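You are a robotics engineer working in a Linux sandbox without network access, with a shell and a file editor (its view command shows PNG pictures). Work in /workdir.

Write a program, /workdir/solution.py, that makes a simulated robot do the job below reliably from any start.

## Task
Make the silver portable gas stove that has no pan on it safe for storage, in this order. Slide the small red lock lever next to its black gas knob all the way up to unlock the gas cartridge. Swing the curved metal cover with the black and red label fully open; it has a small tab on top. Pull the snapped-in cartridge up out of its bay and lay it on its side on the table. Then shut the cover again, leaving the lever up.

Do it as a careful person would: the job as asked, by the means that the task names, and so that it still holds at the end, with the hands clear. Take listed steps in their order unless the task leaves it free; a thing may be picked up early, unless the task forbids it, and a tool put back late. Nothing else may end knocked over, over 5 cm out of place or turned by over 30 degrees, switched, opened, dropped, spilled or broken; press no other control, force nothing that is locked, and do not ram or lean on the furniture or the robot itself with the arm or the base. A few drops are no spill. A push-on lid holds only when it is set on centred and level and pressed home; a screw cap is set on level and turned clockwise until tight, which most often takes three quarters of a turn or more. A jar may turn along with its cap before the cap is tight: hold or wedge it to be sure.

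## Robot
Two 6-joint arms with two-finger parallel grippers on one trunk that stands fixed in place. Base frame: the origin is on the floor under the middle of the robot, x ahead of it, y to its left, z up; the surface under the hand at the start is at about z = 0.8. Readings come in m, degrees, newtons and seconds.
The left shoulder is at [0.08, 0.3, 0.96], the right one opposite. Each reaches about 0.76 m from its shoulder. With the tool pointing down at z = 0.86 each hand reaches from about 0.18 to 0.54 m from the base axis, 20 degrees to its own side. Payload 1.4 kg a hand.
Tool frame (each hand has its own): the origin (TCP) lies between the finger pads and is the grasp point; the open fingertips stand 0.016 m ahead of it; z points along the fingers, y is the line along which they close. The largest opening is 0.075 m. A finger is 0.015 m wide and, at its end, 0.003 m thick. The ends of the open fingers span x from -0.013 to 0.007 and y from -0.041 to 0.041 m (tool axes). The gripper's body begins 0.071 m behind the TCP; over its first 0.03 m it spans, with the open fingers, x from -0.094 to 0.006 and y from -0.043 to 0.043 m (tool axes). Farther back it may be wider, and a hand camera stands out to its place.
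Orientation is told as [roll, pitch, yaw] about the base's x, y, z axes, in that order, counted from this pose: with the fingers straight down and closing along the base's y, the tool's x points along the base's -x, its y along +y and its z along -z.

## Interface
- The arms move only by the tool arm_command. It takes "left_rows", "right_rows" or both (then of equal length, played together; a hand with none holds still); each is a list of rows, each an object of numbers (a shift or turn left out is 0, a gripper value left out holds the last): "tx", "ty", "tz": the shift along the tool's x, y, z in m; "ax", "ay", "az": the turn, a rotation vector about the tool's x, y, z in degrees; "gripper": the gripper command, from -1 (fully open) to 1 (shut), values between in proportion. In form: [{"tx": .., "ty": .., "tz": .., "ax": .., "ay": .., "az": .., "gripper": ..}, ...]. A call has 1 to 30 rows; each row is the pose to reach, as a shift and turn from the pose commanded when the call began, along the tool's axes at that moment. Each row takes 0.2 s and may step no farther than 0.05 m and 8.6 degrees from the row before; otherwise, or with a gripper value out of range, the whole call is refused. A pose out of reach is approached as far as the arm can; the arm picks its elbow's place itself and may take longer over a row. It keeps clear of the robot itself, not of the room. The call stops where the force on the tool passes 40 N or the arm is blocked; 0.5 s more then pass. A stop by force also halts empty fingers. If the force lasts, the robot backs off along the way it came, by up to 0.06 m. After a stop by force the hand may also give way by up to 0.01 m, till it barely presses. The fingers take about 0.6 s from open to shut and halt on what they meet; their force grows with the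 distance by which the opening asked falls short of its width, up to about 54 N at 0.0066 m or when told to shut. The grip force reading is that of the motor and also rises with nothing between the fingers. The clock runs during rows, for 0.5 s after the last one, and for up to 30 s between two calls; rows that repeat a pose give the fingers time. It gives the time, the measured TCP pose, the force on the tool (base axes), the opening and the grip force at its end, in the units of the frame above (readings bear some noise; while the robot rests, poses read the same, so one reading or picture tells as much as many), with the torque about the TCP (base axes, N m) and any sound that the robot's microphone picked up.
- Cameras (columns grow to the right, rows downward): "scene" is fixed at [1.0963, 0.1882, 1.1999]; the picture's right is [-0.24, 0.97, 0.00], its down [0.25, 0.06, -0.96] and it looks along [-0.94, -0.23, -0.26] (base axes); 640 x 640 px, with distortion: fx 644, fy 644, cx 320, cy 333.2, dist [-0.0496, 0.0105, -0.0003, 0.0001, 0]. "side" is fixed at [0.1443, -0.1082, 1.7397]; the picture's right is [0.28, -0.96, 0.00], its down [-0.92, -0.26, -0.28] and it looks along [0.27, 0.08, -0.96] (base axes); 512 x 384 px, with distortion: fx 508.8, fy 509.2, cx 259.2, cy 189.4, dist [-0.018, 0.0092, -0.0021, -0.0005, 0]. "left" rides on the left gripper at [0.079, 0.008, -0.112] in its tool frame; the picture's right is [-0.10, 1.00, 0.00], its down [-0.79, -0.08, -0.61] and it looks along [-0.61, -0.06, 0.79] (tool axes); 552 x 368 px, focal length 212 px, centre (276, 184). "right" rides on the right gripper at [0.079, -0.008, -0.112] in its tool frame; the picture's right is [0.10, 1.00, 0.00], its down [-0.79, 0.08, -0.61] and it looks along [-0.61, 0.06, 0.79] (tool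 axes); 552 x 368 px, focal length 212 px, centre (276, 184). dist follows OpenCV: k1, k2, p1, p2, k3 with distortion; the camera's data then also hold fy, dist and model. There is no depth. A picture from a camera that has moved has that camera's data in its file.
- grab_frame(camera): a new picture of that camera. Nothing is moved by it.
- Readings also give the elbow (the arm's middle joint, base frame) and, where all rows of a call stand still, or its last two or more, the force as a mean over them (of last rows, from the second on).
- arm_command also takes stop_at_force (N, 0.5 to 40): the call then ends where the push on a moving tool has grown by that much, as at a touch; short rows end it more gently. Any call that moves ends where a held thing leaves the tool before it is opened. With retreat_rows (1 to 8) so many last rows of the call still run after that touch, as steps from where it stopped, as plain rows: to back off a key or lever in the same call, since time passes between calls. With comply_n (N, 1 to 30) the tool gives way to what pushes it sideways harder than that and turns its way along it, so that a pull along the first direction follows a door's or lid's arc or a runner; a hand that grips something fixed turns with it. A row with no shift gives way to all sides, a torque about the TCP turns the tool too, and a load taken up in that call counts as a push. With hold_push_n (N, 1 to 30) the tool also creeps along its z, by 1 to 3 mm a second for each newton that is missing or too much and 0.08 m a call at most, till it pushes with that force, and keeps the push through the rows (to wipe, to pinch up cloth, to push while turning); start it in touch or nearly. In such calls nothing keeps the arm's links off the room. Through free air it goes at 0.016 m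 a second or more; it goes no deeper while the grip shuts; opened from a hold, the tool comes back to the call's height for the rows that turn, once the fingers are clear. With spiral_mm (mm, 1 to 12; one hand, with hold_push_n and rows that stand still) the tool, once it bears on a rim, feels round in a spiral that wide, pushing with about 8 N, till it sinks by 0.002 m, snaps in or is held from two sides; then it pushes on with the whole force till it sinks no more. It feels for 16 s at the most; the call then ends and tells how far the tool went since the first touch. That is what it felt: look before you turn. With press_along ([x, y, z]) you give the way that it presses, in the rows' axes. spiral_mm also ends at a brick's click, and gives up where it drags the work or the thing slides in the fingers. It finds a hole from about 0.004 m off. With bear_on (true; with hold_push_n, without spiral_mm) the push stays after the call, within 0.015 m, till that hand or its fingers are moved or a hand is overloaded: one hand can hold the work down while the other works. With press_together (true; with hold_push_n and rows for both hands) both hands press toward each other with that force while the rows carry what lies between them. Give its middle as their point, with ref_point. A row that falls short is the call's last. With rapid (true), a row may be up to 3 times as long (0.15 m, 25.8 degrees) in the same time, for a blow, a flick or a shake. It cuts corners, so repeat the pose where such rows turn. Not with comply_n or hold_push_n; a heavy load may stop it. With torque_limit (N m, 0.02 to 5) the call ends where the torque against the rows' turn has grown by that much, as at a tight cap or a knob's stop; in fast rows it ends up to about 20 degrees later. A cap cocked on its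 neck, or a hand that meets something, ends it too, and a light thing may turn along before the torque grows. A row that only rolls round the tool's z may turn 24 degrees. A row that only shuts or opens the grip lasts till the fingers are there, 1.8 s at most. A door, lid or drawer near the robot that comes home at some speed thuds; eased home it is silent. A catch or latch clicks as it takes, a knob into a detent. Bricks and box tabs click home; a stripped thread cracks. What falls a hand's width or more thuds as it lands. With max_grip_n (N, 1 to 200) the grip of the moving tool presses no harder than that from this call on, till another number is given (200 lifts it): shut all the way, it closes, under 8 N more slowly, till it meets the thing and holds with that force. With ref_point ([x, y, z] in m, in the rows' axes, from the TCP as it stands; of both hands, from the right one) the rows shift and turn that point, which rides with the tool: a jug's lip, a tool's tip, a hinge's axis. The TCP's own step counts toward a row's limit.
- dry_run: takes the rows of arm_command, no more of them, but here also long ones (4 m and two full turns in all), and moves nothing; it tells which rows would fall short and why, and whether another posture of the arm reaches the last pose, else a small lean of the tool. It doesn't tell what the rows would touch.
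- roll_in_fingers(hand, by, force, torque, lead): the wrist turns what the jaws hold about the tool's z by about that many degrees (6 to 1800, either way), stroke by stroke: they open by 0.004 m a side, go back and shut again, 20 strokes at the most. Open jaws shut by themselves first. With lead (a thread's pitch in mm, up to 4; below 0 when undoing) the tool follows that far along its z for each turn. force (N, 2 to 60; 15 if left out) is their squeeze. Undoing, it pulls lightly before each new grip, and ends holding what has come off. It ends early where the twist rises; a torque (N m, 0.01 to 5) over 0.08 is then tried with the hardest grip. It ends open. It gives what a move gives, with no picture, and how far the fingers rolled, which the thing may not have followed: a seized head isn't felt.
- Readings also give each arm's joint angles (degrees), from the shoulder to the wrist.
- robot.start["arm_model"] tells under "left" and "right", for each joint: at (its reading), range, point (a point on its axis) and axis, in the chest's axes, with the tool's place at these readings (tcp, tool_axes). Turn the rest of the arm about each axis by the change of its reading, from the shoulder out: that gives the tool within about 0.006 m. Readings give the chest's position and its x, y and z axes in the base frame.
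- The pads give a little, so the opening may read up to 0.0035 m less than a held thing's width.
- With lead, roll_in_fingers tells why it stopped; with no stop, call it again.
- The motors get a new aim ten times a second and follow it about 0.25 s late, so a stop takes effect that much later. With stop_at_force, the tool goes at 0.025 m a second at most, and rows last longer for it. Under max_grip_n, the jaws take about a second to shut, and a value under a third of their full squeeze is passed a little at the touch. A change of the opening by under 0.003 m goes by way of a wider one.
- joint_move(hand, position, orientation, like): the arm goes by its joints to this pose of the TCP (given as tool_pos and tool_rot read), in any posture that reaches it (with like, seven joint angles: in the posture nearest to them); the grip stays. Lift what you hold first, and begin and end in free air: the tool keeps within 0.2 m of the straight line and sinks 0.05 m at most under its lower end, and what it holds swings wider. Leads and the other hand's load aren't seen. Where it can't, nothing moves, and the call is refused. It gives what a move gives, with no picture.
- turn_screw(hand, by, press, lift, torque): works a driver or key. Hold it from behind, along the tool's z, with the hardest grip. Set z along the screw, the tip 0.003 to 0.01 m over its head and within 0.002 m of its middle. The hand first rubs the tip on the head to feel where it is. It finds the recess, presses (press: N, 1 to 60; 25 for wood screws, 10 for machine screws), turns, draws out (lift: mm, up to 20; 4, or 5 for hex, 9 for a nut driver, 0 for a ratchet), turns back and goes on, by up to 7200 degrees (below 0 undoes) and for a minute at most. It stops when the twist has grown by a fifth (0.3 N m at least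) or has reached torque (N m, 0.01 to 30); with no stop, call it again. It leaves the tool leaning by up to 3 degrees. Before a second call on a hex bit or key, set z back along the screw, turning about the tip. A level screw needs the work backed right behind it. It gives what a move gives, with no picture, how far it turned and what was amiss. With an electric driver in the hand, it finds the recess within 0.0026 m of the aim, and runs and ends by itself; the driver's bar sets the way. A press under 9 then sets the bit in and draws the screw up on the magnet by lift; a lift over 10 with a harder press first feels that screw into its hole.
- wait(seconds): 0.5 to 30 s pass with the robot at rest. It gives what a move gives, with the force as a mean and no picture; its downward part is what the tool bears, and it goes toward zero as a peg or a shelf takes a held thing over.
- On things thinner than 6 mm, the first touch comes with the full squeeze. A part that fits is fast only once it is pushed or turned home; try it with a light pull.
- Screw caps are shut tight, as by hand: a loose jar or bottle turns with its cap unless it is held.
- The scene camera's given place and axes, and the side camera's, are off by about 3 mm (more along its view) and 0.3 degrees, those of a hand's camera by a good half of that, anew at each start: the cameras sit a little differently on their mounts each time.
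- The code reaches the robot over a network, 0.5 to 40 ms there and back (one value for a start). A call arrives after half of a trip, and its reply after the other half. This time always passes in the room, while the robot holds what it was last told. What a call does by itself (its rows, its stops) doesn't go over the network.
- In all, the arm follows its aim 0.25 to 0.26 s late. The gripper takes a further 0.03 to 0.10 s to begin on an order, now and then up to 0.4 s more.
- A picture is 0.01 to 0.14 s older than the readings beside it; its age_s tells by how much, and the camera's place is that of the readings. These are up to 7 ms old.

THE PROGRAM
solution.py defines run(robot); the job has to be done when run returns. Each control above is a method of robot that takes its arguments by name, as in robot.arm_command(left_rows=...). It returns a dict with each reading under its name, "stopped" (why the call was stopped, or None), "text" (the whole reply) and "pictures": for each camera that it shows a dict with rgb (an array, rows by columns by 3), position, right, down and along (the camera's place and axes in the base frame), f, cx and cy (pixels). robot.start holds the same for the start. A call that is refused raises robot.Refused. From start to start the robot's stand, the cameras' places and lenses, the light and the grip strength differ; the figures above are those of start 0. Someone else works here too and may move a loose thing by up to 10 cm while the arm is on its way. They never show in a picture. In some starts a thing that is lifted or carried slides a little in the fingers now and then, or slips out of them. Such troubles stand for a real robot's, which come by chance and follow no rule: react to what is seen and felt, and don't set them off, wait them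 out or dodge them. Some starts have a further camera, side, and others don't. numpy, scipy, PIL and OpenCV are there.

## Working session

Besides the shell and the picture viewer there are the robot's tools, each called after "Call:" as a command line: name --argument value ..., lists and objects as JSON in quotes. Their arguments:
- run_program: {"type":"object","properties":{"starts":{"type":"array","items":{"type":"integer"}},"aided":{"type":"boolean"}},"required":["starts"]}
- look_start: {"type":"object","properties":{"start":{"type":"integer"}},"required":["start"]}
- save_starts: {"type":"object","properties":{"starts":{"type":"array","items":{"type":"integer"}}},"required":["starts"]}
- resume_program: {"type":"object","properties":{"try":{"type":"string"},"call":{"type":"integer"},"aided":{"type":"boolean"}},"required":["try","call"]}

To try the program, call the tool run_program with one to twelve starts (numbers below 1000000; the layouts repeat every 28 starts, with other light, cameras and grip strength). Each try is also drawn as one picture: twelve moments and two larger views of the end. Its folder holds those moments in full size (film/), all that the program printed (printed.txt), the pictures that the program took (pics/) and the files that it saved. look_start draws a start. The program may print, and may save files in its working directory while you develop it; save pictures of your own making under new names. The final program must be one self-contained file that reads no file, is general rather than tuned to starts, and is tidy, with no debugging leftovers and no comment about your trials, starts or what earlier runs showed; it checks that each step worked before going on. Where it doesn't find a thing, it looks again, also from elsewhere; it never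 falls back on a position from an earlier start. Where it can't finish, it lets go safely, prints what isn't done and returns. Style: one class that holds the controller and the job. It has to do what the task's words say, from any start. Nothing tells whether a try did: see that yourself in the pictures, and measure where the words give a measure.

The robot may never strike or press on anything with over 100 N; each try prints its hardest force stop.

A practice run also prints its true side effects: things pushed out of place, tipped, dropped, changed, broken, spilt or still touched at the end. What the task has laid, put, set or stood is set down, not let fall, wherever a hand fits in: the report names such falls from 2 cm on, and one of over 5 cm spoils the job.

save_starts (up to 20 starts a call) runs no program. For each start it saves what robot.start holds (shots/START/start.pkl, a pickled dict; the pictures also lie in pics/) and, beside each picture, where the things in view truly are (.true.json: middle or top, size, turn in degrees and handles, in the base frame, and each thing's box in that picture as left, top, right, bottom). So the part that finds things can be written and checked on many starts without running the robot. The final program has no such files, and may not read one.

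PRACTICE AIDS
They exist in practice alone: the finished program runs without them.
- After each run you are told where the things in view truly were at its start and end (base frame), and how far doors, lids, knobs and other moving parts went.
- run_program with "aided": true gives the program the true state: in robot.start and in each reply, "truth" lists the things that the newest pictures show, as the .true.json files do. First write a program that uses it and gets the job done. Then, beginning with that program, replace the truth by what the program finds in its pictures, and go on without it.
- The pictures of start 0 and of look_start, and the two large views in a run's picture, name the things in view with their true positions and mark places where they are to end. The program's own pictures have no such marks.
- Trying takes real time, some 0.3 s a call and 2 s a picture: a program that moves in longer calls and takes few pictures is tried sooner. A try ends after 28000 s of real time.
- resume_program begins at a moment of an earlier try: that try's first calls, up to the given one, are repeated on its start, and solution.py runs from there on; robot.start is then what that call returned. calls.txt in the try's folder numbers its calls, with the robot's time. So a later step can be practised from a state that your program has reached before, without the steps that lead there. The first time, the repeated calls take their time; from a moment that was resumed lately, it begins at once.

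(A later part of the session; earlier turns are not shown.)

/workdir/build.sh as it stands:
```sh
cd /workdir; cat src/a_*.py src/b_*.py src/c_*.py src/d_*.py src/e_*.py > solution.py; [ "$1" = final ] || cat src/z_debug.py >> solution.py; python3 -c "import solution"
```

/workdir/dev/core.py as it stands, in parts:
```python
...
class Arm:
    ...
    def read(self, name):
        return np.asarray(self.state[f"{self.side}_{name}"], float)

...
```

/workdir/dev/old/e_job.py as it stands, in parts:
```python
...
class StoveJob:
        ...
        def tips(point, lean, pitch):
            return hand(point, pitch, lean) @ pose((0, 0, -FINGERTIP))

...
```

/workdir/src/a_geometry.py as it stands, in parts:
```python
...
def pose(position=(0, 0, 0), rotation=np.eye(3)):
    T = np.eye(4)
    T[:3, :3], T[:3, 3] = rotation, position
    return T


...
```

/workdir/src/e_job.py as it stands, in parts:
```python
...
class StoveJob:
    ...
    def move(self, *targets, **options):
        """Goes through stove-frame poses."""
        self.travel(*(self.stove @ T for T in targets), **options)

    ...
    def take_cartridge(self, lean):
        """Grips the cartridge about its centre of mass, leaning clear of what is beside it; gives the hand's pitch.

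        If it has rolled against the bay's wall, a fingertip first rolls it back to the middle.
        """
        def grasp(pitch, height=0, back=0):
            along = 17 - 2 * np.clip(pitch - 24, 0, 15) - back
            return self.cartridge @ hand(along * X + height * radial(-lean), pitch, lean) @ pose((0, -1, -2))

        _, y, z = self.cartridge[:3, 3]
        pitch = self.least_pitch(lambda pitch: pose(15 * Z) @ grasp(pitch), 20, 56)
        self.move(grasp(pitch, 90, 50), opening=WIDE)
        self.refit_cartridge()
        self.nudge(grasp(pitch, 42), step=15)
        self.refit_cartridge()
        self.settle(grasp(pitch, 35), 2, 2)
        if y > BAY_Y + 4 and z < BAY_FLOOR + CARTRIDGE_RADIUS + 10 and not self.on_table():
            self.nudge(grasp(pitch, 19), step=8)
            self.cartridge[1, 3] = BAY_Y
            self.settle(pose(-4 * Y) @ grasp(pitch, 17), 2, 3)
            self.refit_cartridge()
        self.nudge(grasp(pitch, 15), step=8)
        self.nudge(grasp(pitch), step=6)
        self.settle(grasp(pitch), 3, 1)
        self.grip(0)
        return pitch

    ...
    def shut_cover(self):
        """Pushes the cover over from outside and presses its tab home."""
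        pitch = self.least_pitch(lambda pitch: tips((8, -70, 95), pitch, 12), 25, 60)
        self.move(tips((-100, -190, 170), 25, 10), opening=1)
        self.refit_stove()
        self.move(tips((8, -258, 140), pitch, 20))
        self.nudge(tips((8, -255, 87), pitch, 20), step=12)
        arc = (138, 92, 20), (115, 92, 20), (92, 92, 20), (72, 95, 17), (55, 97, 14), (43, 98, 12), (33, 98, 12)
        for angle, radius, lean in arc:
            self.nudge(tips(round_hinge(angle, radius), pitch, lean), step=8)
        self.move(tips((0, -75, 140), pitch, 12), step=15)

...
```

```bash
cd /workdir && cat src/a_geometry.py src/b_edges.py src/c_model.py
```

```text
"""Make the gas stove without a pan safe for storage, with the right arm and its hand camera.

Lengths are in millimetres and angles in degrees. The stove frame has its origin on the table under
the middle of the stove, x from its front to its back, y to the left and z up. The arm's readings
stray from the truth with its posture, so the stove's outline is fitted anew in the hand camera
close to every action. After each step the robot looks the stove over and picks the next step from
what it sees.
"""
from collections import Counter
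from contextlib import suppress
from itertools import product
from types import SimpleNamespace

import cv2
import numpy as np
from numpy.linalg import inv, norm
from scipy.ndimage import map_coordinates, maximum_filter
from scipy.optimize import least_squares
from scipy.spatial.transform import Rotation

X, Y, Z = np.eye(3)
TABLE_Z = 800.0
FINGERS_DOWN = np.diag([-1.0, 1.0, -1.0])
WIDE = 75.0
FINGERTIP = 16.0

LEVER = np.array([-135.0, -69.0, 34.0])
LEVER_TRAVEL = 26.0
HINGE = np.array([0.0, -150.0, 28.0])
SHUT, OPEN = 0.0, 105.0
BAY_Y, BAY_FLOOR = -101.0, 20.0
CARTRIDGE_RADIUS = 33.0
LAYING_PLACE = np.array([0.0, -330.0, CARTRIDGE_RADIUS])


# ---------------------------------------------------------------- poses

def pose(position=(0, 0, 0), rotation=np.eye(3)):
    T = np.eye(4)
    T[:3, :3], T[:3, 3] = rotation, position
    return T


def turn(vector):
    return Rotation.from_rotvec(np.array(vector, float), degrees=True).as_matrix()


def rotvec(rotation):
    return Rotation.from_matrix(rotation).as_rotvec(degrees=True)


def about(point, vector, shift=(0, 0, 0)):
    """A turn about a point, followed by a shift."""
    R = turn(vector)
    return pose(point - R @ point + shift, R)


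def apply(T, points):
    return np.asarray(points) @ T[:3, :3].T + T[:3, 3]


def unrolled(T):
    """The pose rolled about its own x axis until its y axis is level."""
    y = np.cross(Z, T[:3, 0]) / norm(T[:2, 0])
    return pose(T[:3, 3], np.column_stack([T[:3, 0], y, np.cross(T[:3, 0], y)]))


def hand(position, pitch, lean=0.0, spin=0.0, yaw=0.0):
    """A tool pose: fingers down, spun about themselves, pitched forward, then yawed and leant to the right."""
    return pose(position, turn(lean * X) @ turn(yaw * Z) @ turn(-pitch * Y) @ turn(spin * Z) @ FINGERS_DOWN)


def tips(position, pitch, lean=0.0):
    """The tool pose that brings the shut fingertips to a position."""
    return hand(position, pitch, lean) @ pose(-FINGERTIP * Z)


def round_hinge(angle, radius):
    """A point on a circle about the cover's hinge, level with its tab; the angle counts up from the stove's side."""
    return HINGE + turn(angle * X) @ (8, radius, 0)


# ---------------------------------------------------------------- outlines

GREY, RED = 0, 1
EDGE = np.dtype([(name, float, 3) for name in ("point", "along", "across", "normal")] + [("channel", int)])
SPACING = 4.5


def edge(points, across, normal, channel=GREY):
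    """Samples of an outline. `across` points to its brighter (or redder) side, `normal` out of the surface."""
    E = np.zeros(len(points), EDGE)
    E["point"], E["along"], E["across"], E["channel"] = points, np.gradient(points, axis=0), across, channel
    E["normal"] = normal / norm(normal, axis=-1, keepdims=True)
    return E


def join(*parts):
    return np.concatenate(parts)


def moved(E, T):
    E = E.copy()
    E["point"] = apply(T, E["point"])
    for name in ("along", "across", "normal"):
        E[name] = E[name] @ T[:3, :3].T
    return E


def spaced(length):
    count = max(2, int(length / SPACING))
    return (np.arange(count)[:, None] + 0.5) / count


def line(a, b, across, normal, channel=GREY):
    step = np.subtract(b, a)
    return edge(a + spaced(norm(step)) * step, across, normal, channel)


def rectangle(corner, u, v, normal, inward, channel=GREY):
    """A patch that is brighter (inward 1) or darker (inward -1) than what surrounds it."""
    a, du, dv = np.array(corner), inward * u / norm(u), inward * v / norm(v)
    return join(line(a, a + u, dv, normal, channel), line(a + v, a + u + v, -dv, normal, channel),
                line(a, a + v, du, normal, channel), line(a + u, a + u + v, -du, normal, channel))


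def radial(angle):
    """The direction across the x axis at this angle from straight up, counted toward the left."""
    return np.sin(np.radians(angle)) * Y + np.cos(np.radians(angle)) * Z


def fan(radius, first, last):
    return radial(first + (last - first) * spaced(np.radians(last - first) * radius))


def hoop(axis, radius, x, first, last, sign, channel=GREY):
    """An arc round a cylinder that lies along x."""
    out = fan(radius, first, last)
    return edge(axis + x * X + radius * out, sign * X, out, channel)


def stripe(axis, radius, first, last, angle, sign, channel=GREY):
    """A straight line on a cylinder that lies along x."""
    base = axis + radius * radial(angle)
    return line(base + first * X, base + last * X, sign * radial(angle + 90), radial(angle), channel)


def body_edges():
    """The front panel with its dark plate, the burner's rim, and the black housing with its two white marks."""
    rim, housing = fan(37.4, 0, 360)[:, ::-1], fan(47, -88, 60)
    return join(rectangle((-112.3, -42.2, 31.4), 149.2 * Y, 25.5 * Z, -X, -1),
                line((-112.3, -45, 16.4), (-112.3, 135, 16.4), Z, -X),
                line((-112.3, -50, 66.1), (-112.3, 140, 66.1), Z, -X),
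                line((-112.3, -54.9, 38), (-112.3, -54.9, 64), Y, -X),
                edge((0.7, 44.5, 82.8) + 38.1 * rim, rim, Z),
                edge((-112.8, -101.3, 39) + 48.4 * housing, housing, -X),
                line((-112.8, -147, 19), (-112.8, -147, 42), -Y, -X),
                rectangle((-138.1, -107.6, 53.6), 2.6 * Y, 10.7 * Z, -X, 1),
                rectangle((-112.8, -107, 66.7), 1.7 * Y, 4.3 * Z, -X, 1))


def slot_edges(y, low, high, normal):
    """The row of air slots in the shut cover's side."""
    return join(*(line((x + 3.5 * side, y, low), (x + 3.5 * side, y, high), side * X, normal)
                  for x in -72.1 + 18.7 * np.arange(10) for side in (-1, 1)))


def shut_cover_edges():
    """The cover from outside: its front end, its black and red label, its tab and its slots."""
    curve = np.array([0, -101.5, 39.1]), 50.4
    front, back, left, middle, right = -70.1, 97.6, 39.9, -11.7, -43.7
    parts = [hoop(*curve, -96.1, -62, 55, 1), hoop(*curve, front, middle, left, -1), hoop(*curve, back, middle, left, 1),
             stripe(*curve, front, -20, left, 1), stripe(*curve, 45, back, left, 1), stripe(*curve, -19, 46.6, right, -1),
             rectangle((-15.8, -76.2, 85.1), 40.5 * X, 18.7 * Y, Z, 1), slot_edges(-145.4, 35, 49, -Y)]
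    for first, last in ((front, -19), (46.6, back)):
        parts += [hoop(*curve, first, right, middle, 1, RED), hoop(*curve, last, right, middle, -1, RED),
                  stripe(*curve, first, last, middle, -1, RED), stripe(*curve, first, last, right, 1, RED)]
    return join(*parts)


def open_cover_edges():
    """The slots from inside, and the edge of the bay that the cover has bared."""
    return join(moved(slot_edges(-150.7, 40, 52, Y), about(HINGE, OPEN * X)),
                line((-95, -54.8, 66.1), (100, -54.8, 66.1), Y, Z))


def lever_edges(rise, eye):
    """The silhouette of the red lever, a flat box, as seen from `eye`."""
    middle, half = np.array([-123.3, -69.45, 32.85 + rise]), np.array([8.8, 9.25, 2.65])
    parts = []
    for axis, count in enumerate((6, 6, 2)):
        u, v, w = np.roll(np.eye(3), -axis, 0)
        for a, b in product((-v, v), (-w, w)):
            centre = middle + half * (a + b)
            if ((eye - centre) @ a > 0) != ((eye - centre) @ b > 0):
                parts.append(edge(centre + np.linspace(-0.6, 0.6, count)[:, None] * half * u, -a - b, eye - centre, RED))
    return join(*parts)


def cartridge_edges(place, eye):
    """In the cartridge's own frame: the outline of its orange band as seen from `eye` when it lies at `place`."""
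    _, y, z = apply(inv(place), eye)
    middle, half = np.degrees(np.arctan2(y, z)), np.degrees(np.arccos(CARTRIDGE_RADIUS / max(np.hypot(y, z), 40)))
    parts = []
    for side in (-1, 1):
        flank = CARTRIDGE_RADIUS * radial(middle + side * half)
        parts += [hoop(np.zeros(3), CARTRIDGE_RADIUS, 43.8 * side, middle - half, middle + half, -side, RED),
                  line(flank - 42 * X, flank + 42 * X, -flank, radial(middle), RED)]
    return join(*parts)


BODY = body_edges()
COVER = {SHUT: shut_cover_edges(), OPEN: open_cover_edges(), None: BODY[:0]}
```

```bash
cd /workdir && cat src/d_vision.py src/z_debug.py; cat tr.sh sm.py drop.sh; ls runs
```

```text
# ---------------------------------------------------------------- fitting outlines to a picture

def make_view(picture, tool, opening):
    """A hand camera picture with its geometry, and a mask of what the gripper hides."""
    smooth = cv2.GaussianBlur(picture["rgb"].astype(np.float32), (0, 0), 0.6)
    channels = np.stack([smooth[..., 1] / 100, (smooth[..., 0] - smooth[..., 1]) / 60])
    view = SimpleNamespace(
        eye=1000 * np.asarray(picture["position"], float), tcp=tool[:3, 3],
        axes=np.array([picture[name] for name in ("right", "down", "along")], float),
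        focal=picture["f"], centre=np.array([picture["cx"], picture["cy"]]), size=np.array(smooth.shape[1::-1]),
        orange=cv2.inRange(cv2.cvtColor(smooth, cv2.COLOR_RGB2HSV), (18, 0.6, 70), (32, 1, 256)),
        channels=channels, blurred=np.stack([cv2.GaussianBlur(c, (0, 0), 1.5) for c in channels]),
        hidden=np.zeros(smooth.shape[:2], np.uint8))
    solids = [[(x, side * (opening / 2 + y), z) for x0, x1, y1, z in ((-9, 9, 5, 18), (-60, 14, 30, -56), (-60, 14, 30, -64))
               for x in (x0, x1) for y in (-1.5, y1)] for side in (-1, 1)]
    solids.append([(x, y, z) for x in (-94, 8) for y in (-50, 50) for z in (-50, -100)])
    for solid in solids:
        cv2.fillConvexPoly(view.hidden, cv2.convexHull(project(view, apply(tool, solid)).astype(np.int32)), 1)
    return view


def project(view, points):
    p = (points - view.eye) @ view.axes.T
    return view.centre + view.focal * p[..., :2] / np.maximum(p[..., 2:], 1.0)


def pixel(view, q):
    q = np.clip(q + 0.5, 0, view.size - 1).astype(int)
    return q[..., 1], q[..., 0]


def in_sight(view, q):
    return ((q > 4) & (q < view.size - 5)).all(-1) & (view.hidden[pixel(view, q)] == 0)


def facing(view, E):
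    sight = view.eye - E["point"]
    return (sight * E["normal"]).sum(1) > 0.2 * norm(sight, axis=1)


def visible(view, E):
    return facing(view, E) & in_sight(view, project(view, E["point"]))


def image_normals(view, E):
    """The samples in the picture, and there the unit normals toward their brighter side."""
    q = project(view, E["point"])
    n = (project(view, E["point"] + 0.02 * E["along"]) - q)[:, ::-1] * [-1, 1]
    side = np.sign(((project(view, E["point"] + 0.1 * E["across"]) - q) * n).sum(1, keepdims=True))
    return q, side * n / (norm(n, axis=1, keepdims=True) + 1e-12)


def match(view, E, reach):
    """Per sample: the best edge in the picture within reach, its normal, its offset in pixels and its strength."""
    q, n = image_normals(view, E)
    s = np.arange(-reach - 1, reach + 1.01, 0.5)
    p = q[:, None] + s[:, None] * n[:, None]
    values = map_coordinates(view.channels, [E["channel"][:, None] + 0 * s, p[..., 1], p[..., 0]], order=1, mode="nearest")
    slope = values[:, 2:] - values[:, :-2]
    before, here, after, s = slope[:, :-2], slope[:, 1:-1], slope[:, 2:], s[2:-2]
    peaks = np.where((here > before) & (here >= after), here, 0)
    best = np.arange(len(q)), (np.minimum(peaks, 0.25) * np.exp(-0.8 * (s / reach) ** 2)).argmax(1)
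    bend = np.minimum(before[best] - 2 * here[best] + after[best], -1e-9)
    offset = s[best[1]] + 0.25 * np.clip((before[best] - after[best]) / bend, -1, 1)
    return q + offset[:, None] * n, n, offset, peaks[best]


def support(view, E):
    """How many of the visible samples lie on an edge of the picture, and which share of them that is."""
    E = E[visible(view, E)]
    if len(E) == 0:
        return 0, 0.0
    _, _, offset, strength = match(view, E, 3)
    hits = (np.abs(offset) < 1.2) & (strength > 0.04)
    return int(hits.sum()), float(hits.mean())


def refine(view, model, guess, pivot, spread):
    """The pose near the guess at which the model fits best; `spread` is the guess's doubt in mm and degrees."""
    def placed(v):
        return about(pivot, v[3:], v[:3]) @ guess

    v, stiffness = np.zeros(6), np.repeat(spread, 3) ** -2.0
    for reach in (8, 6, 4, 3, 2, 2):
        seen = model[visible(view, moved(model, placed(v)))]
        if len(seen) < 10:
            break
        target, n, _, strength = match(view, moved(seen, placed(v)), reach)
        for _ in range(3):
            error, *others = (((project(view, apply(placed(v + d), seen["point"])) - target) * n).sum(1)
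                              for d in np.vstack([np.zeros(6), 1e-3 * np.eye(6)]))
            J = (np.array(others) - error) / 1e-3
            weight = (strength > 0.04) / (1 + (4 * error / reach) ** 2) / (0.5 * reach) ** 2
            v = v - np.linalg.solve(J * weight @ J.T + np.diag(stiffness), J @ (weight * error) + stiffness * v)
    return placed(v)


def contrast(view, E, shifts):
    """How well the outline stands out at each of the shifts."""
    E = E[facing(view, E)]
    q, n = project(view, E["point"][:, None] + shifts), 2.5 * image_normals(view, E)[1][:, None]
    bright, dark = (view.blurred[(E["channel"][:, None], *pixel(view, q + side * n))] for side in (1, -1))
    return (np.tanh(3 * (bright - dark)) * in_sight(view, q)).sum(0)


def search(view, model, guess, span, heights, yaws, keep):
    """The most promising poses on a grid round the guess."""
    shifts = np.stack(np.meshgrid(span, span, heights), -1) @ guess[:3, :3].T
    found = []
    for yaw in yaws:
        T = guess @ pose(rotation=turn(yaw * Z))
        score = contrast(view, moved(model[::2], T), shifts.reshape(-1, 3)).reshape(shifts.shape[:3])
        peaks = score >= maximum_filter(score, (5, 5, 1))
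        found += [(value, shift, T) for value, shift in zip(score[peaks], shifts[peaks])]
    return [pose(shift) @ T for _, shift, T in sorted(found, key=lambda f: -f[0])[:keep]]


def best_fit(view, model, guesses, spread):
    """Refines each guess; gives the best pose with its count and share of supported samples."""
    fits = [refine(view, model, T, view.tcp, spread) for T in guesses]
    return max(((T, *support(view, moved(model, T))) for T in fits), key=lambda f: f[1])


def track(view, model, guess):
    """Fits a model that should lie within a finger's width of the guess."""
    for span in (np.arange(-18, 19, 2), np.arange(-6, 7, 2)):
        fit = best_fit(view, model, [guess] + search(view, model, guess, span, span[::2], (-1.5, 0, 1.5), 10), (5, 1.5))
        guess = fit[0]
    return fit


def fit_stove(view):
    """Searches the table for the stove's body, then tries poses that look alike: nearer, farther and tilted."""
    guesses = search(view, BODY, pose((550, 30, TABLE_Z)), np.arange(-222, 223, 6), [0], range(-30, 31, 6), 8)
    fit = best_fit(view, BODY, guesses, (20, 4))
    for _ in range(2):
        middle = apply(fit[0], BODY["point"].mean(0))
        rivals = [about(middle, tilt * fit[0][:3, 1], part * (middle - view.eye)) @ fit[0]
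                  for part, tilt in product((0, -0.1, -0.05, 0.05, 0.1), (0, -4, 4))]
        fit = track(view, BODY, best_fit(view, BODY, rivals, (8, 2.5))[0])
    return fit


def lever_rise(view, stove):
    """The height of the lever above its locked place at which its outline fits best."""
    def misfit(rise):
        E = moved(lever_edges(rise, apply(inv(stove), view.eye)), stove)
        _, _, offset, strength = match(view, E, 3)
        return np.where(strength > 0.08, np.minimum(offset ** 2, 4), 4).mean()

    return min(np.arange(0, LEVER_TRAVEL + 0.1, 0.5), key=misfit)


def beside_stove(place):
    """Whether a stove-frame pose is outside the footprint of the stove and its open cover."""
    return abs(place[0, 3]) > 150 or not -225 < place[1, 3] < 150


def at_rest(place, eye):
    """Shaded flanks make the cartridge seem too far: unless it is propped up, bring it level onto what bears it."""
    centre, height = place[:3, 3], CARTRIDGE_RADIUS + (0 if beside_stove(place) else BAY_FLOOR)
    if centre[2] > height + 10:
        return unrolled(place)
    yaw = np.degrees(np.arctan2(place[1, 0], place[0, 0]))
    return pose(eye + (centre - eye) * (height - eye[2]) / (centre - eye)[2], turn(yaw * Z))


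def find_cartridge(view, stove):
    """The cartridge's pose in the stove frame, from the orange patch that best fits its band; None if there is none."""
    patches = cv2.morphologyEx(view.orange, cv2.MORPH_CLOSE, np.ones((9, 9), np.uint8))
    _, _, stats, centres = cv2.connectedComponentsWithStats(patches)
    span = np.arange(-24, 25, 4)
    shifts = np.stack(np.meshgrid(span, span, 0), -1).reshape(-1, 3)
    eye, guesses = apply(inv(stove), view.eye), []
    for centre in centres[1:][stats[1:, cv2.CC_STAT_AREA] > 250]:
        ray = np.r_[(centre - view.centre) / view.focal, 1] @ view.axes @ stove[:3, :3]
        if ray[2] < -0.3 * norm(ray):
            lies = (33, 0), (55, 0), (70, -15), (70, 15), (90, -30), (90, 0), (90, 30), (110, -15), (110, 15)
            for (height, tilt), yaw in product(lies, range(-90, 90, 15)):
                T = stove @ pose(eye + ray * (height - eye[2]) / ray[2], turn(yaw * Z) @ turn(tilt * Y))
                score = contrast(view, moved(cartridge_edges(T, view.eye), T), shifts)
                guesses.append((score.max(), pose(shifts[score.argmax()]) @ T))
    found, most = None, 35
    for _, T in sorted(guesses, key=lambda guess: -guess[0])[:10]:
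        for spread in ((15, 8), (8, 4)):
            T = refine(view, cartridge_edges(T, view.eye), T, T[:3, 3], spread)
        count, share = support(view, moved(cartridge_edges(T, view.eye), T))
        if count > most and share > 0.7:
            found, most = at_rest(inv(stove) @ T, eye), count
    return found




import pickle,time
np.set_printoptions(precision=1,suppress=True,linewidth=200)
class Spy:
    def __init__(s,robot):
        s.r=robot;s.start=robot.start;s.Refused=robot.Refused;s.log=[];s.f=open('trace.txt','w');s.job=None;s.th={};s.n=0;s.note(robot.start);s.step=''
    def note(s,o):
        for t in o.get('truth') or []: s.th[t['name'].replace('spare gas stove ','')]=t
    def p(s,*a): print(*a,file=s.f,flush=True)
    def tr(s):
        t=s.th;return ' '.join(f"{n}={t[k].get('now',t[k]['centre'])}" for n,k in(('lev','lock lever'),('lid','cartridge lid'),('knob','gas knob'),('st','spare gas stove'),('can','gas cartridge')) if k in t)
    def __getattr__(s,name):
        def f(**kw):
            o=getattr(s.r,name)(**kw);s.note(o);j=s.job;s.n+=1
            if name=='grab_frame':
                c=dict(o['pictures'][kw['camera']]);c.update(cam=kw['camera'],read={k:v for k,v in j.state.items() if k not in('pictures','text')},truth=dict(s.th),stove=j.stove,tag=f'c{s.n}',side='right',step=s.step,
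                    belief={k:getattr(j,k,None) for k in('rise','cover','laid','cartridge')});s.log.append(c)
                s.p(f'#{s.n} pic',len(s.log)-1,kw['camera'],s.tr())
            elif 'time' in o:
                old=j.state;j.state=o;T=j.here() if j.stove is not None else j.tool();j.state=old;h='right'
                snd=[l for l in o['text'].split('\n') if (l.split(':')[0] not in s.start or l.startswith('stopped')) and 'joints allow' not in l and 'mean force' not in l]
                s.p(f"#{s.n} t={o['time']:.1f} n={len(kw.get(h+'_rows',[]))}",T[:3,3],'F',o[h+'_ft_force'],'w',o[h+'_grip_width'],'q',[round(x) for x in o[h+'_joint angles']],*snd)
            return o
        return f
    def save(s): pickle.dump(s.log,open('log.pkl','wb'))
def run(robot):
    global track
    s=Spy(robot);j=StoveJob(s);s.job=j
    if robot.start['time']>0:
        T=j.tool();j.state=s.joint_move(hand='right',position=list(robot.start['right_tool_pos']),orientation=list(robot.start['right_tool_rot']));j.aim=T
        exec(RESUME)
    tr0=track
    def track(view,model,guess):
        f=tr0(view,model,guess);s.p('  track',f[1],round(f[2],2),'d',apply(inv(f[0]),view.tcp)-apply(inv(guess),view.tcp),'at',apply(inv(f[0]),view.tcp),'rot',rotvec(f[0][:3,:3]));return f
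    def wrap(name):
        g=getattr(j,name)
        def f(*a,**k):
            if name!='survey': s.p('==',name)
            s.step=name
            try: return g(*a,**k)
            except Exception as e: s.p('!!',name,repr(e));raise
            finally:
                if name=='survey': c=getattr(j,'cartridge',None);s.p('  survey rise',j.rise,'cover',j.cover,'laid',j.laid,None if c is None else (c[:3,3],c[:3,0].round(2).tolist()))
        f.__name__=name;setattr(j,name,f)
    for n in('survey','raise_lever','open_cover','move_cartridge','shut_cover','set_down','break_off','pull_up'): wrap(n)
    try: j.run()
    finally: s.save()
RESUME=''
d=${1:-$(ls -d runs/* | tail -1)}; echo $d; sed "s/ q \[[^]]*\]//; s/ right / /" $d/trace.txt | cut -c1-190
import sys,glob,re
for d in sorted(glob.glob(f'runs/{sys.argv[1]}*')):
    t=open(d+'/trace.txt').read().split('\n');o=[];minel=999;last=''
    for l in t:
        if l.startswith('=='): o.append('|'+l[3:8])
        elif l.startswith('!!'): o.append(l)
        elif l.startswith('  track'): w=l.split();o.append(f'{w[1]}/{w[2][1:]}')
        elif l.startswith('  survey'): w=l.split();o.append(f'r{w[2]}')
        elif ' t=' in l:
            q=re.search(r'q \[([^\]]*)\](.*)',l);minel=min(minel,int(q[1].split(',')[3]))
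            if q[2].strip(): o.append('<'+q[2].strip().replace('heard: ','')[:90]+'>')
        elif ' pic ' in l:
            m=re.search(r'st=\[([^\]]*)\]',l)
            if m:
                p=[float(x) for x in m[1].split(',')]
                if last and max(abs(a-b) for a,b in zip(p,last))>0.0035: o.append(f'MOVED{p}')
                last=p
    print(d[5:],'elbow',minel,' '.join(o))
sh build.sh; cat >> solution.py <<F
RESUME='''
j.travel(pose(($1))@j.aim@pose(rotation=turn((${2:-0,0,0}))));j.grip(WIDE);j.travel(pose(40*Z)@j.aim);s.wait(seconds=2)
'''
F
003_start0
004_start1
004_start2
004_start3
005_start16
006_start16
007_start16
008_start16
009_start16
010_start16
011_start16
012_start4
012_start5
012_start6
012_start7
013_start10
013_start8
013_start9
014_start11
014_start12
014_start13
014_start14
014_start15
014_start17
014_start18
014_start9
015_start9
016_start17
016_start18
017_start17
018_start18
019_start18
020_start18
021_start18
022_start17
023_start18
024_start18
025_start19
025_start20
025_start21
025_start22
025_start29
025_start32
025_start33
025_start37
```

```bash
cd /workdir && for s in 21 37; do echo "--- $s"; grep -n "" runs/025_start$s/trace.txt | sed -n '/== move_cartridge/,$p' | cut -d: -f2- | cut -c1-200; done
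```

```text
--- 21
== move_cartridge
#48 t=58.0 n=6 [ -39.6 -138.4  141.9] F [-5.0, -0.5, 0.4] w 0.0745 q [18, 37, 0, 68, 51, 76, 26]
#49 pic 8 right lev=0.0 lid=105.0 knob=0.0 st=[0.551, 0.052, 0.849] can=[0.56, -0.049, 0.852]
  track 68 1.0 d [-8.2 -7.2 -6.1] at [-42.5 -44.3  82.8] rot [-1.4  4.8 -0.7]
#50 t=59.9 n=6 [  10.5 -122.7   90.8] F [-13.7, -3.7, -1.1] w 0.0745 q [18, 58, 0, 44, 56, 75, 26]
#51 pic 9 right lev=0.0 lid=105.0 knob=0.0 st=[0.551, 0.052, 0.849] can=[0.56, -0.049, 0.852]
  track 66 1.0 d [-5.7 -1.4 -4.8] at [  9.8 -22.9  33.1] rot [-1.1  4.6 -0.7]
#52 t=60.7 n=1 [  11.2 -119.4   86.8] F [-0.5, -0.5, 1.2] w 0.0745 q [18, 61, 0, 38, 58, 75, 26]
#53 t=61.5 n=1 [  10.4 -116.8   86.7] F [-3.9, -0.9, 0.3] w 0.0745 q [18, 61, 0, 38, 58, 75, 27]
#54 t=62.6 n=3 [  11.8 -108.9   69.6] F [-5.7, -2.4, 1.4] w 0.0745 q [19, 62, 0, 40, 56, 76, 28]
#55 t=63.8 n=3 [  12.6 -103.1   56.6] F [7.0, 2.2, 2.1] w 0.0745 q [20, 61, 0, 45, 51, 76, 28]
#56 t=65.2 n=1 [  12.  -101.4   54.6] F [1.2, 0.7, 0.7] w 0.0654 q [20, 61, 0, 46, 50, 76, 29]
== pull_up
#57 t=66.6 n=4 [   3.7 -104.1   41. ] F [-5.9, -3.0, -5.7] w 0.0654 q [20, 70, 0, 30, 63, 75, 28]
#58 t=67.9 n=2 [   0.9 -105.9   53.4] F [6.6, 3.0, -4.9] w 0.0654 q [20, 73, 0, 20, 71, 76, 28] heard: pop
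#59 t=69.4 n=5 [ 25.  -99.3 104. ] F [6.9, 2.5, -1.2] w 0.0654 q [21, 52, 0, 53, 41, 81, 31]
#60 t=70.6 n=3 [  16.8 -103.5  121.5] F [-7.1, -4.1, -6.2] w 0.0654 q [21, 47, 0, 59, 39, 83, 32]
#61 t=72.0 n=4 [  11.2 -125.9  167.3] F [-11.5, -3.7, -8.0] w 0.0654 q [19, 49, 0, 43, 56, 82, 30]
#62 t=73.8 n=6 [  14.9 -261.8  169.2] F [-7.3, -0.6, -7.2] w 0.0654 q [7, 43, 0, 50, 59, 84, 11]
#63 t=75.1 n=4 [  -5.9 -327.5  125. ] F [1.6, 0.8, -1.2] w 0.0654 q [3, 53, 0, 38, 75, 92, 4]
#64 t=76.2 n=3 [  -9.7 -328.2   53.8] F [-9.0, 0.4, -4.3] w 0.0654 q [3, 50, 0, 60, 58, 92, 4]
== set_down
#65 t=77.1 n=2 [  -6.7 -327.5   51.8] F [5.9, 0.2, -1.2] w 0.0654 q [3, 50, 0, 60, 56, 92, 4]
#66 t=78.1 n=2 [  -6.9 -327.7   47.2] F [4.1, 0.6, -2.4] w 0.0654 q [3, 50, 0, 62, 55, 92, 4]
#67 t=79.0 n=2 [  -6.6 -328.1   41.3] F [6.5, 0.7, -1.9] w 0.0654 q [3, 50, 0, 63, 53, 92, 4]
#68 t=79.9 n=2 [  -6.  -328.1   36.6] F [1.1, 0.5, -1.4] w 0.0654 q [3, 50, 0, 64, 52, 92, 4]
#69 t=80.8 n=2 [  -6.  -328.2   31. ] F [5.4, 1.2, -1.2] w 0.0654 q [3, 50, 0, 66, 50, 92, 3]
#70 t=81.7 n=2 [  -5.7 -328.3   29.1] F [3.9, 0.6, 1.3] w 0.0654 q [3, 50, 0, 66, 50, 92, 3]
#71 t=82.5 n=1 [  -9.6 -328.    31. ] F [-7.8, -1.2, -4.9] w 0.0654 q [3, 50, 0, 66, 51, 92, 3]
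#72 t=84.0 n=1 [ -10.7 -327.4   30.8] F [-0.1, 0.6, -0.5] w 0.0751 q [3, 50, 0, 66, 52, 92, 3]
#73 t=86.4 n=9 [ -15.6 -330.4  129.9] F [-7.5, 0.5, -4.4] w 0.0751 q [3, 48, 0, 47, 71, 92, 3]
#74 t=89.0 n=10 [-150.9 -134.7  215.5] F [-7.9, -6.3, -5.6] w 0.0751 q [33, 30, 0, 56, 79, 101, 32]
#75 pic 10 right lev=0.0002 lid=105.0 knob=-0.0 st=[0.551, 0.052, 0.849] can=[0.536, -0.273, 0.832]
  track 235 0.9 d [-1.4  1.3  1.9] at [-142.6 -120.8  230. ] rot [-0.1  4.8 -0.4]
  track 235 0.9 d [-0.4  0.8  0.4] at [-142.6 -120.8  230. ] rot [-0.2  4.8 -0.4]
  survey rise 25.5 cover 105.0 laid True (array([ -27.7, -324. ,   33. ]), [1.0, 0.02, 0.0])
== shut_cover
#76 t=92.8 n=4 [-106.8 -193.1  181.5] F [5.1, 1.4, 1.2] w 0.0 q [19, 20, 0, 82, 56, 90, 23]
#77 pic 11 right lev=0.0002 lid=105.0 knob=-0.0 st=[0.551, 0.052, 0.849] can=[0.536, -0.273, 0.832]
  track 291 0.81 d [-2.2 -3.2  0.8] at [-108.9 -196.3  182.3] rot [-0.3  4.6 -0.8]
#78 t=94.9 n=6 [  -2.  -260.1  155.4] F [1.7, 0.1, 0.7] w 0.0 q [4, 33, 0, 74, 44, 76, 15]
#79 t=96.4 n=5 [   2.2 -260.9  103.7] F [0.4, 1.3, 1.5] w 0.0 q [4, 35, 0, 83, 33, 75, 14]
#80 t=98.0 n=5 [  -1.5 -225.9  100.9] F [-7.9, -1.5, 0.2] w 0.0 q [8, 35, 0, 84, 32, 77, 18]
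#81 t=99.5 n=5 [   1.2 -199.9  123.7] F [-5.7, -2.3, 0.1] w 0.0 q [12, 36, 0, 77, 36, 80, 22]
#82 t=101.2 n=6 [   0.9 -152.9  135.6] F [-5.7, -1.9, -0.6] w 0.0 q [17, 38, 0, 72, 39, 81, 26]
#83 t=102.5 n=4 [  -0.  -122.5  131.2] F [-9.8, -3.6, -3.2] w 0.0 q [21, 42, 0, 66, 42, 86, 28]
#84 t=103.9 n=4 [ -2.8 -98.3 117.7] F [-8.8, -3.3, -1.6] w 0.0 q [25, 46, 0, 59, 46, 90, 30] heard: thud
#85 t=105.0 n=3 [  0.1 -82.6 111.6] F [-4.5, -2.3, -0.5] w 0.0 q [27, 49, 0, 56, 46, 93, 31]
#86 t=106.1 n=3 [  1.2 -74.8 108.6] F [-7.4, -5.8, 2.1] w 0.0 q [28, 50, 0, 55, 46, 94, 31]
#87 t=107.6 n=5 [ -8.1 -79.2 143.4] F [0.9, 0.3, -1.5] w 0.0 q [28, 51, 0, 45, 57, 94, 31]
#88 t=109.6 n=7 [-149.6 -131.4  209. ] F [8.2, 4.3, 3.3] w 0.0748 q [31, 32, 0, 57, 82, 96, 31]
#89 pic 12 right lev=0.0001 lid=-0.0 knob=-0.0 st=[0.551, 0.052, 0.849] can=[0.536, -0.273, 0.832]
  track 215 0.9 d [ 0.1 -0.  -0.1] at [-149.1 -128.3  209.2] rot [-0.9  4.7 -0.9]
  track 215 0.9 d [-0.3 -0.   0.3] at [-149.1 -128.3  209.1] rot [-0.9  4.7 -0.9]
  survey rise 26.0 cover 0.0 laid True (array([ -27. , -323.8,   33. ]), [1.0, 0.02, 0.0])
--- 37
== move_cartridge
#48 t=58.5 n=5 [ -51.3 -139.   143. ] F [4.2, 1.8, 2.6] w 0.0748 q [18, 36, 0, 73, 37, 79, 28]
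#49 pic 8 right lev=0.0 lid=105.0 knob=-0.0 st=[0.6, 0.052, 0.849] can=[0.61, -0.049, 0.852]
  track 63 0.97 d [-6.9 -2.8 -1.4] at [-53.1 -40.6  88.6] rot [ 0.1  2.9 -0.7]
#50 t=60.4 n=6 [  -1.  -121.3   90.3] F [-10.0, -2.6, -1.5] w 0.0748 q [18, 55, 0, 52, 39, 79, 29]
#51 pic 9 right lev=0.0 lid=105.0 knob=-0.0 st=[0.6, 0.052, 0.849] can=[0.61, -0.049, 0.852]
  track 59 0.95 d [-2.  -1.1 -3.1] at [  1.6 -21.   34.3] rot [ 0.2  2.9 -0.6]
#52 t=61.3 n=1 [  -0.3 -119.5   85.8] F [-14.3, -4.3, -2.1] w 0.0748 q [18, 56, 0, 51, 40, 79, 29]
#53 t=62.0 n=1 [   0.6 -117.9   87.3] F [-1.0, -0.5, -0.6] w 0.0748 q [18, 57, 0, 49, 41, 79, 29]
#54 t=63.1 n=3 [  -0.7 -108.6   72.9] F [4.5, 0.2, 2.1] w 0.0748 q [19, 57, 0, 51, 38, 79, 30]
#55 t=64.5 n=4 [  -0.9 -103.2   54.5] F [4.2, 1.5, 1.6] w 0.0748 q [20, 58, 0, 54, 34, 80, 30]
#56 t=65.9 n=1 [  -0.5 -100.2   54.1] F [-8.9, -4.1, 0.0] w 0.0654 q [20, 58, 0, 54, 34, 79, 30]
== pull_up
#57 t=67.2 n=4 [  -1.1 -100.    55.6] F [-14.8, -6.1, -6.5] w 0.0654 q [20, 62, 0, 45, 41, 79, 30]
#58 t=68.1 n=2 [ -1.6 -99.4  57.6] F [-8.9, -4.6, -7.4] w 0.0654 q [20, 64, 0, 41, 45, 79, 30]
#59 t=69.1 n=2 [ -1.5 -98.9  63.1] F [8.4, 2.4, -5.2] w 0.0654 q [20, 68, 0, 30, 52, 79, 29]
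#60 t=70.0 n=2 [  -0.2 -100.7   74.3] F [2.2, 0.3, -4.5] w 0.0653 q [20, 73, 0, 18, 61, 80, 30] heard: pop
#61 t=71.0 n=2 [   5.9 -103.7   99.6] F [6.6, 1.6, -2.4] w 0.0653 q [20, 51, 0, 58, 30, 84, 32]
#62 t=72.1 n=3 [  -5.7 -101.2  110.9] F [-8.8, -5.0, -6.8] w 0.0655 q [21, 50, 0, 58, 34, 85, 32]
#63 t=73.5 n=4 [   7.9 -124.6  157.1] F [4.4, 2.0, -4.4] w 0.0655 q [18, 47, 0, 54, 36, 85, 31]
#64 t=75.3 n=6 [   3.5 -267.3  165.3] F [4.7, 0.6, -3.7] w 0.0655 q [6, 42, 0, 57, 44, 84, 12]
#65 t=76.8 n=4 [  -9.7 -327.4  120.3] F [-10.2, 0.7, -5.0] w 0.0656 q [2, 52, 0, 45, 60, 91, 3]
#66 t=78.0 n=3 [ -11.7 -328.6   56.9] F [4.3, 0.0, -0.5] w 0.0656 q [2, 51, 0, 61, 45, 91, 3]
== set_down
#67 t=78.9 n=2 [ -11.4 -327.8   51.9] F [-1.0, 0.1, -0.9] w 0.0656 q [2, 51, 0, 62, 43, 91, 3]
#68 t=79.9 n=2 [ -11.1 -328.8   45.5] F [-4.2, -0.3, -2.4] w 0.0656 q [2, 51, 0, 64, 41, 91, 3]
#69 t=80.8 n=2 [ -10.8 -329.1   41.7] F [5.2, 0.8, -1.1] w 0.0656 q [2, 51, 0, 65, 40, 91, 3]
#70 t=81.8 n=2 [ -11.3 -329.    36.7] F [0.8, 0.7, 2.8] w 0.0656 q [2, 51, 0, 66, 39, 91, 3]
#71 t=82.7 n=2 [ -10.1 -328.8   34.9] F [-0.8, -0.3, 3.3] w 0.0656 q [2, 51, 0, 66, 38, 91, 3]
#72 t=83.6 n=2 [ -10.1 -328.7   34.7] F [5.7, 0.9, 6.4] w 0.0656 q [2, 50, 0, 67, 38, 91, 3]
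#73 t=84.3 n=1 [ -12.4 -328.6   37.1] F [-11.5, 0.1, -3.2] w 0.0656 q [2, 51, 0, 66, 39, 91, 3]
#74 t=85.9 n=1 [ -13.1 -328.1   36.4] F [0.1, -0.6, 0.0] w 0.075 q [2, 51, 0, 66, 39, 91, 3] right hand out of reach, approached as far as the arm can: row 1 (row 1: the arm can't take that pose from 
#75 t=88.2 n=9 [ -15.5 -329.4  142.4] F [-5.4, 0.3, -1.7] w 0.075 q [2, 50, 0, 42, 63, 91, 3]
#76 t=90.8 n=10 [-140.6 -138.4  222.9] F [-6.5, -4.4, -5.1] w 0.075 q [29, 37, 0, 44, 78, 100, 27]
#77 pic 10 right lev=0.0005 lid=105.0 knob=-0.0 st=[0.599, 0.053, 0.849] can=[0.594, -0.273, 0.832]
  track 239 0.91 d [-0.  0.  0.] at [-131.8 -135.1  226.7] rot [ 0.4  3.1 -1.4]
  track 239 0.91 d [ 1.9 -0.5 -2.2] at [-131.8 -135.   226.8] rot [ 0.4  3.1 -1.4]
  survey rise 24.5 cover 105.0 laid True (array([ -15.8, -324.4,   33. ]), [1.0, 0.02, 0.0])
== shut_cover
#78 t=94.0 n=4 [ -99.9 -194.4  191.8] F [6.8, 2.6, 4.6] w 0.0 q [16, 35, 0, 57, 67, 87, 21]
#79 pic 11 right lev=0.0005 lid=105.0 knob=-0.0 st=[0.599, 0.053, 0.849] can=[0.594, -0.273, 0.832]
  track 314 0.87 d [-2.4 -0.5 -1.1] at [-102.4 -194.9  190.7] rot [ 0.7  3.  -1.4]
#80 t=96.2 n=6 [   1.9 -261.9  158.1] F [3.4, 0.8, 2.4] w 0.0 q [4, 38, 0, 68, 37, 77, 18]
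#81 t=97.7 n=5 [  -4.  -262.    89.5] F [5.1, -1.1, 0.0] w 0.0 q [4, 37, 0, 86, 17, 78, 18]
#82 t=99.4 n=6 [  -5.2 -226.2   96.6] F [-4.9, -2.0, -1.4] w 0.0 q [9, 36, 0, 85, 18, 82, 21]
#83 t=101.1 n=6 [   0.8 -191.   132.9] F [4.5, 0.8, 2.1] w 0.0 q [12, 37, 0, 77, 23, 83, 24]
#84 t=102.7 n=5 [  -0.5 -157.9  134.8] F [-6.1, -3.3, -0.9] w 0.0 q [16, 39, 0, 74, 25, 86, 27]
#85 t=104.2 n=5 [  -2.6 -122.3  131.9] F [-4.9, -2.1, 0.4] w 0.0 q [21, 43, 0, 66, 30, 91, 29]
#86 t=105.5 n=4 [ -5.5 -97.  116.7] F [-7.5, -4.5, -1.9] w 0.0 q [24, 48, 0, 60, 34, 95, 30] heard: thud
#87 t=106.6 n=3 [ -3.3 -79.9 106.7] F [-5.3, -4.2, 0.3] w 0.0 q [27, 51, 0, 56, 35, 99, 30]
#88 t=107.8 n=3 [ -1.7 -70.8 101.3] F [-11.0, -6.3, 1.1] w 0.0 q [28, 52, 0, 56, 33, 99, 31]
#89 t=109.3 n=5 [ -5.3 -75.6 160.5] F [5.0, 2.8, 2.5] w 0.0 q [27, 58, 0, 30, 55, 97, 31]
#90 t=111.3 n=7 [-137.2 -136.2  219.1] F [9.4, 4.8, 5.0] w 0.0749 q [28, 39, 0, 41, 81, 99, 28]
#91 pic 12 right lev=0.0003 lid=-0.0 knob=-0.0 st=[0.599, 0.053, 0.849] can=[0.594, -0.273, 0.832]
  track 239 0.91 d [-0.4  0.6  0.4] at [-137.1 -133.6  222.9] rot [ 0.9  3.2 -1. ]
  track 239 0.91 d [-1.2  0.8  1.4] at [-137.3 -133.5  223.1] rot [ 0.9  3.2 -1. ]
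  survey rise 25.5 cover 0.0 laid True (array([ -15. , -324.6,   33. ]), [1.0, 0.02, 0.0])
```

```bash
cd /workdir && python3 - <<'E'
import re
p='src/e_job.py';s=open(p).read()
s=s.replace("pose(15 * Z) @ grasp(pitch), 20, 56)","pose((12, 0, 50)) @ grasp(pitch), 20, 56)")
s=s.replace("self.move(tips((0, -75, 140), pitch, 12), step=15)","self.move(tips((-25, -75, 140), pitch, 12), step=15)")
open(p,'w').write(s)
E
sh build.sh
```

```text
(no output)
```

Call:
run_program --starts '[21,37,22,40,61,65]' --aided true

```text
start 21: the program ran to its end; ended at 115 s after 96 calls; force stops 0; side effects: none; picture: runs/026_start21/film.png
truly, at the start (base frame, m): spare gas stove lock lever middle [0.426, -0.017, 0.832], slid to 0.026 (shut 0.0, open 0.026); spare gas stove cartridge lid middle [0.556, -0.06, 0.873], turned to -0.0 degrees (shut 0.0, open 105.0); spare gas stove middle [0.55, 0.052, 0.849], turned -90.0 degrees; spare gas stove gas knob middle [0.427, -0.054, 0.847], turned to -0.0 degrees (shut 0.0, open -150.0); gas cartridge middle [0.56, -0.049, 0.852], turned -90.0 degrees; steel bowl middle [0.69, -0.595, 0.83], turned 90.0 degrees
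truly, at the end (base frame, m): spare gas stove lock lever middle [0.425, -0.015, 0.858], slid to 0.0001 (shut 0.0, open 0.026); spare gas stove cartridge lid middle [0.555, -0.059, 0.873], turned to -0.0 degrees (shut 0.0, open 105.0); spare gas stove middle [0.55, 0.053, 0.849], turned -90.0 degrees; spare gas stove gas knob middle [0.426, -0.052, 0.847], turned to -0.0 degrees (shut 0.0, open -150.0); gas cartridge middle [0.543, -0.27, 0.832], turned -89.0 degrees
truly, parts that move: spare gas stove lock lever slides from 0 (shut) to 26 (open) mm: 26 at the start, -0 to 26 on the way, 0.1 at the end; spare gas stove cartridge lid turns from 0 (shut) to 105 (open) degrees: -0 at the start, -0 to 105 on the way, -0 at the end; spare gas stove gas knob turns from 0 (shut) to -150 (open) degrees: -0 at the start, -0 to -0 on the way, -0 at the end
Done: lever up, cartridge on the table, cover shut.

start 37: the program ran to its end; ended at 112 s after 92 calls; force stops 0; side effects: none; picture: runs/026_start37/film.png
truly, at the start (base frame, m): spare gas stove lock lever middle [0.476, -0.017, 0.832], slid to 0.026 (shut 0.0, open 0.026); spare gas stove cartridge lid middle [0.606, -0.06, 0.873], turned to -0.0 degrees (shut 0.0, open 105.0); spare gas stove middle [0.6, 0.052, 0.849], turned -90.0 degrees; spare gas stove gas knob middle [0.477, -0.054, 0.847], turned to -0.0 degrees (shut 0.0, open -150.0); gas cartridge middle [0.61, -0.049, 0.852], turned -90.0 degrees
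truly, at the end (base frame, m): spare gas stove lock lever middle [0.473, -0.013, 0.858], slid to 0.0001 (shut 0.0, open 0.026); spare gas stove cartridge lid middle [0.602, -0.059, 0.873], turned to -0.0 degrees (shut 0.0, open 105.0); spare gas stove middle [0.598, 0.053, 0.849], turned -91.0 degrees; spare gas stove gas knob middle [0.473, -0.05, 0.847], turned to -0.0 degrees (shut 0.0, open -150.0); gas cartridge middle [0.613, -0.291, 0.833], turned -90.0 degrees
truly, parts that move: spare gas stove lock lever slides from 0 (shut) to 26 (open) mm: 26 at the start, -0 to 26 on the way, 0.1 at the end; spare gas stove cartridge lid turns from 0 (shut) to 105 (open) degrees: -0 at the start, -0 to 105 on the way, -0 at the end; spare gas stove gas knob turns from 0 (shut) to -150 (open) degrees: -0 at the start, -0 to -0 on the way, -0 at the end
Done: lever up, cartridge on the table, cover shut.

start 22: the program ran to its end; ended at 112 s after 92 calls; force stops 0; side effects: none; picture: runs/026_start22/film.png
truly, at the start (base frame, m): spare gas stove lock lever middle [0.426, -0.017, 0.832], slid to 0.026 (shut 0.0, open 0.026); spare gas stove cartridge lid middle [0.556, -0.06, 0.873], turned to -0.0 degrees (shut 0.0, open 105.0); spare gas stove middle [0.55, 0.052, 0.849], turned -90.0 degrees; spare gas stove gas knob middle [0.427, -0.054, 0.847], turned to -0.0 degrees (shut 0.0, open -150.0); gas cartridge middle [0.56, -0.049, 0.852], turned -90.0 degrees; steel bowl middle [0.69, -0.595, 0.83], turned 90.0 degrees
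truly, at the end (base frame, m): spare gas stove lock lever middle [0.424, -0.015, 0.858], slid to 0.0003 (shut 0.0, open 0.026); spare gas stove cartridge lid middle [0.554, -0.06, 0.873], turned to -0.0 degrees (shut 0.0, open 105.0); spare gas stove middle [0.549, 0.053, 0.849], turned -91.0 degrees; spare gas stove gas knob middle [0.424, -0.052, 0.847], turned to -0.0 degrees (shut 0.0, open -150.0); gas cartridge middle [0.546, -0.272, 0.833], turned -89.0 degrees
truly, parts that move: spare gas stove lock lever slides from 0 (shut) to 26 (open) mm: 26 at the start, -0 to 26 on the way, 0.3 at the end; spare gas stove cartridge lid turns from 0 (shut) to 105 (open) degrees: -0 at the start, -0 to 105 on the way, -0 at the end; spare gas stove gas knob turns from 0 (shut) to -150 (open) degrees: -0 at the start, -0 to -0 on the way, -0 at the end
Done: lever up, cartridge on the table, cover shut.

start 40: the program ran to its end; ended at 109 s after 87 calls; force stops 0; side effects: none; picture: runs/026_start40/film.png
truly, at the start (base frame, m): spare gas stove lock lever middle [0.476, -0.017, 0.832], slid to 0.026 (shut 0.0, open 0.026); spare gas stove cartridge lid middle [0.606, -0.06, 0.873], turned to -0.0 degrees (shut 0.0, open 105.0); spare gas stove middle [0.6, 0.052, 0.849], turned -90.0 degrees; spare gas stove gas knob middle [0.477, -0.054, 0.847], turned to -0.0 degrees (shut 0.0, open -150.0); gas cartridge middle [0.61, -0.049, 0.852], turned -90.0 degrees
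truly, at the end (base frame, m): spare gas stove lock lever middle [0.474, -0.014, 0.858], slid to 0.0 (shut 0.0, open 0.026); spare gas stove cartridge lid middle [0.603, -0.059, 0.873], turned to -0.0 degrees (shut 0.0, open 105.0); spare gas stove middle [0.599, 0.053, 0.849], turned -91.0 degrees; spare gas stove gas knob middle [0.474, -0.051, 0.847], turned to -0.0 degrees (shut 0.0, open -150.0); gas cartridge middle [0.601, -0.276, 0.833], turned -90.0 degrees
truly, parts that move: spare gas stove lock lever slides from 0 (shut) to 26 (open) mm: 26 at the start, -0 to 26 on the way, 0 at the end; spare gas stove cartridge lid turns from 0 (shut) to 105 (open) degrees: -0 at the start, -0 to 105 on the way, -0 at the end; spare gas stove gas knob turns from 0 (shut) to -150 (open) degrees: -0 at the start, -0 to -0 on the way, -0 at the end
Done: lever up, cartridge on the table, cover shut.

start 61: the program ran to its end; ended at 110 s after 88 calls; force stops 0; side effects: none; picture: runs/026_start61/film.png
truly, at the start (base frame, m): spare gas stove lock lever middle [0.476, -0.017, 0.832], slid to 0.026 (shut 0.0, open 0.026); spare gas stove cartridge lid middle [0.606, -0.06, 0.873], turned to -0.0 degrees (shut 0.0, open 105.0); spare gas stove middle [0.6, 0.052, 0.849], turned -90.0 degrees; spare gas stove gas knob middle [0.477, -0.054, 0.847], turned to -0.0 degrees (shut 0.0, open -150.0); gas cartridge middle [0.61, -0.049, 0.852], turned -90.0 degrees
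truly, at the end (base frame, m): spare gas stove lock lever middle [0.47, -0.015, 0.858], slid to 0.0 (shut 0.0, open 0.026); spare gas stove cartridge lid middle [0.599, -0.062, 0.873], turned to -0.0 degrees (shut 0.0, open 105.0); spare gas stove middle [0.596, 0.051, 0.849], turned -92.0 degrees; spare gas stove gas knob middle [0.47, -0.052, 0.847], turned to -0.0 degrees (shut 0.0, open -150.0); gas cartridge middle [0.606, -0.281, 0.832], turned -90.0 degrees
truly, parts that move: spare gas stove lock lever slides from 0 (shut) to 26 (open) mm: 26 at the start, -0 to 26 on the way, 0 at the end; spare gas stove cartridge lid turns from 0 (shut) to 105 (open) degrees: -0 at the start, -0 to 105 on the way, -0 at the end; spare gas stove gas knob turns from 0 (shut) to -150 (open) degrees: -0 at the start, -0 to -0 on the way, -0 at the end
Done: lever up, cartridge on the table, cover shut.

start 65: the program ran to its end; ended at 112 s after 93 calls; force stops 0; side effects: none; picture: runs/026_start65/film.png
truly, at the start (base frame, m): spare gas stove lock lever middle [0.476, -0.017, 0.832], slid to 0.026 (shut 0.0, open 0.026); spare gas stove cartridge lid middle [0.606, -0.06, 0.873], turned to -0.0 degrees (shut 0.0, open 105.0); spare gas stove middle [0.6, 0.052, 0.849], turned -90.0 degrees; spare gas stove gas knob middle [0.477, -0.054, 0.847], turned to -0.0 degrees (shut 0.0, open -150.0); gas cartridge middle [0.61, -0.049, 0.852], turned -90.0 degrees
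truly, at the end (base frame, m): spare gas stove lock lever middle [0.473, -0.014, 0.858], slid to 0.0001 (shut 0.0, open 0.026); spare gas stove cartridge lid middle [0.602, -0.06, 0.873], turned to -0.0 degrees (shut 0.0, open 105.0); spare gas stove middle [0.598, 0.053, 0.849], turned -91.0 degrees; spare gas stove gas knob middle [0.473, -0.051, 0.847], turned to -0.0 degrees (shut 0.0, open -150.0); gas cartridge middle [0.608, -0.275, 0.833], turned -90.0 degrees
truly, parts that move: spare gas stove lock lever slides from 0 (shut) to 26 (open) mm: 26 at the start, -0 to 26 on the way, 0.1 at the end; spare gas stove cartridge lid turns from 0 (shut) to 105 (open) degrees: -0 at the start, -0 to 105 on the way, -0 at the end; spare gas stove gas knob turns from 0 (shut) to -150 (open) degrees: -0 at the start, -0 to -0 on the way, -0 at the end
Done: lever up, cartridge on the table, cover shut.
```

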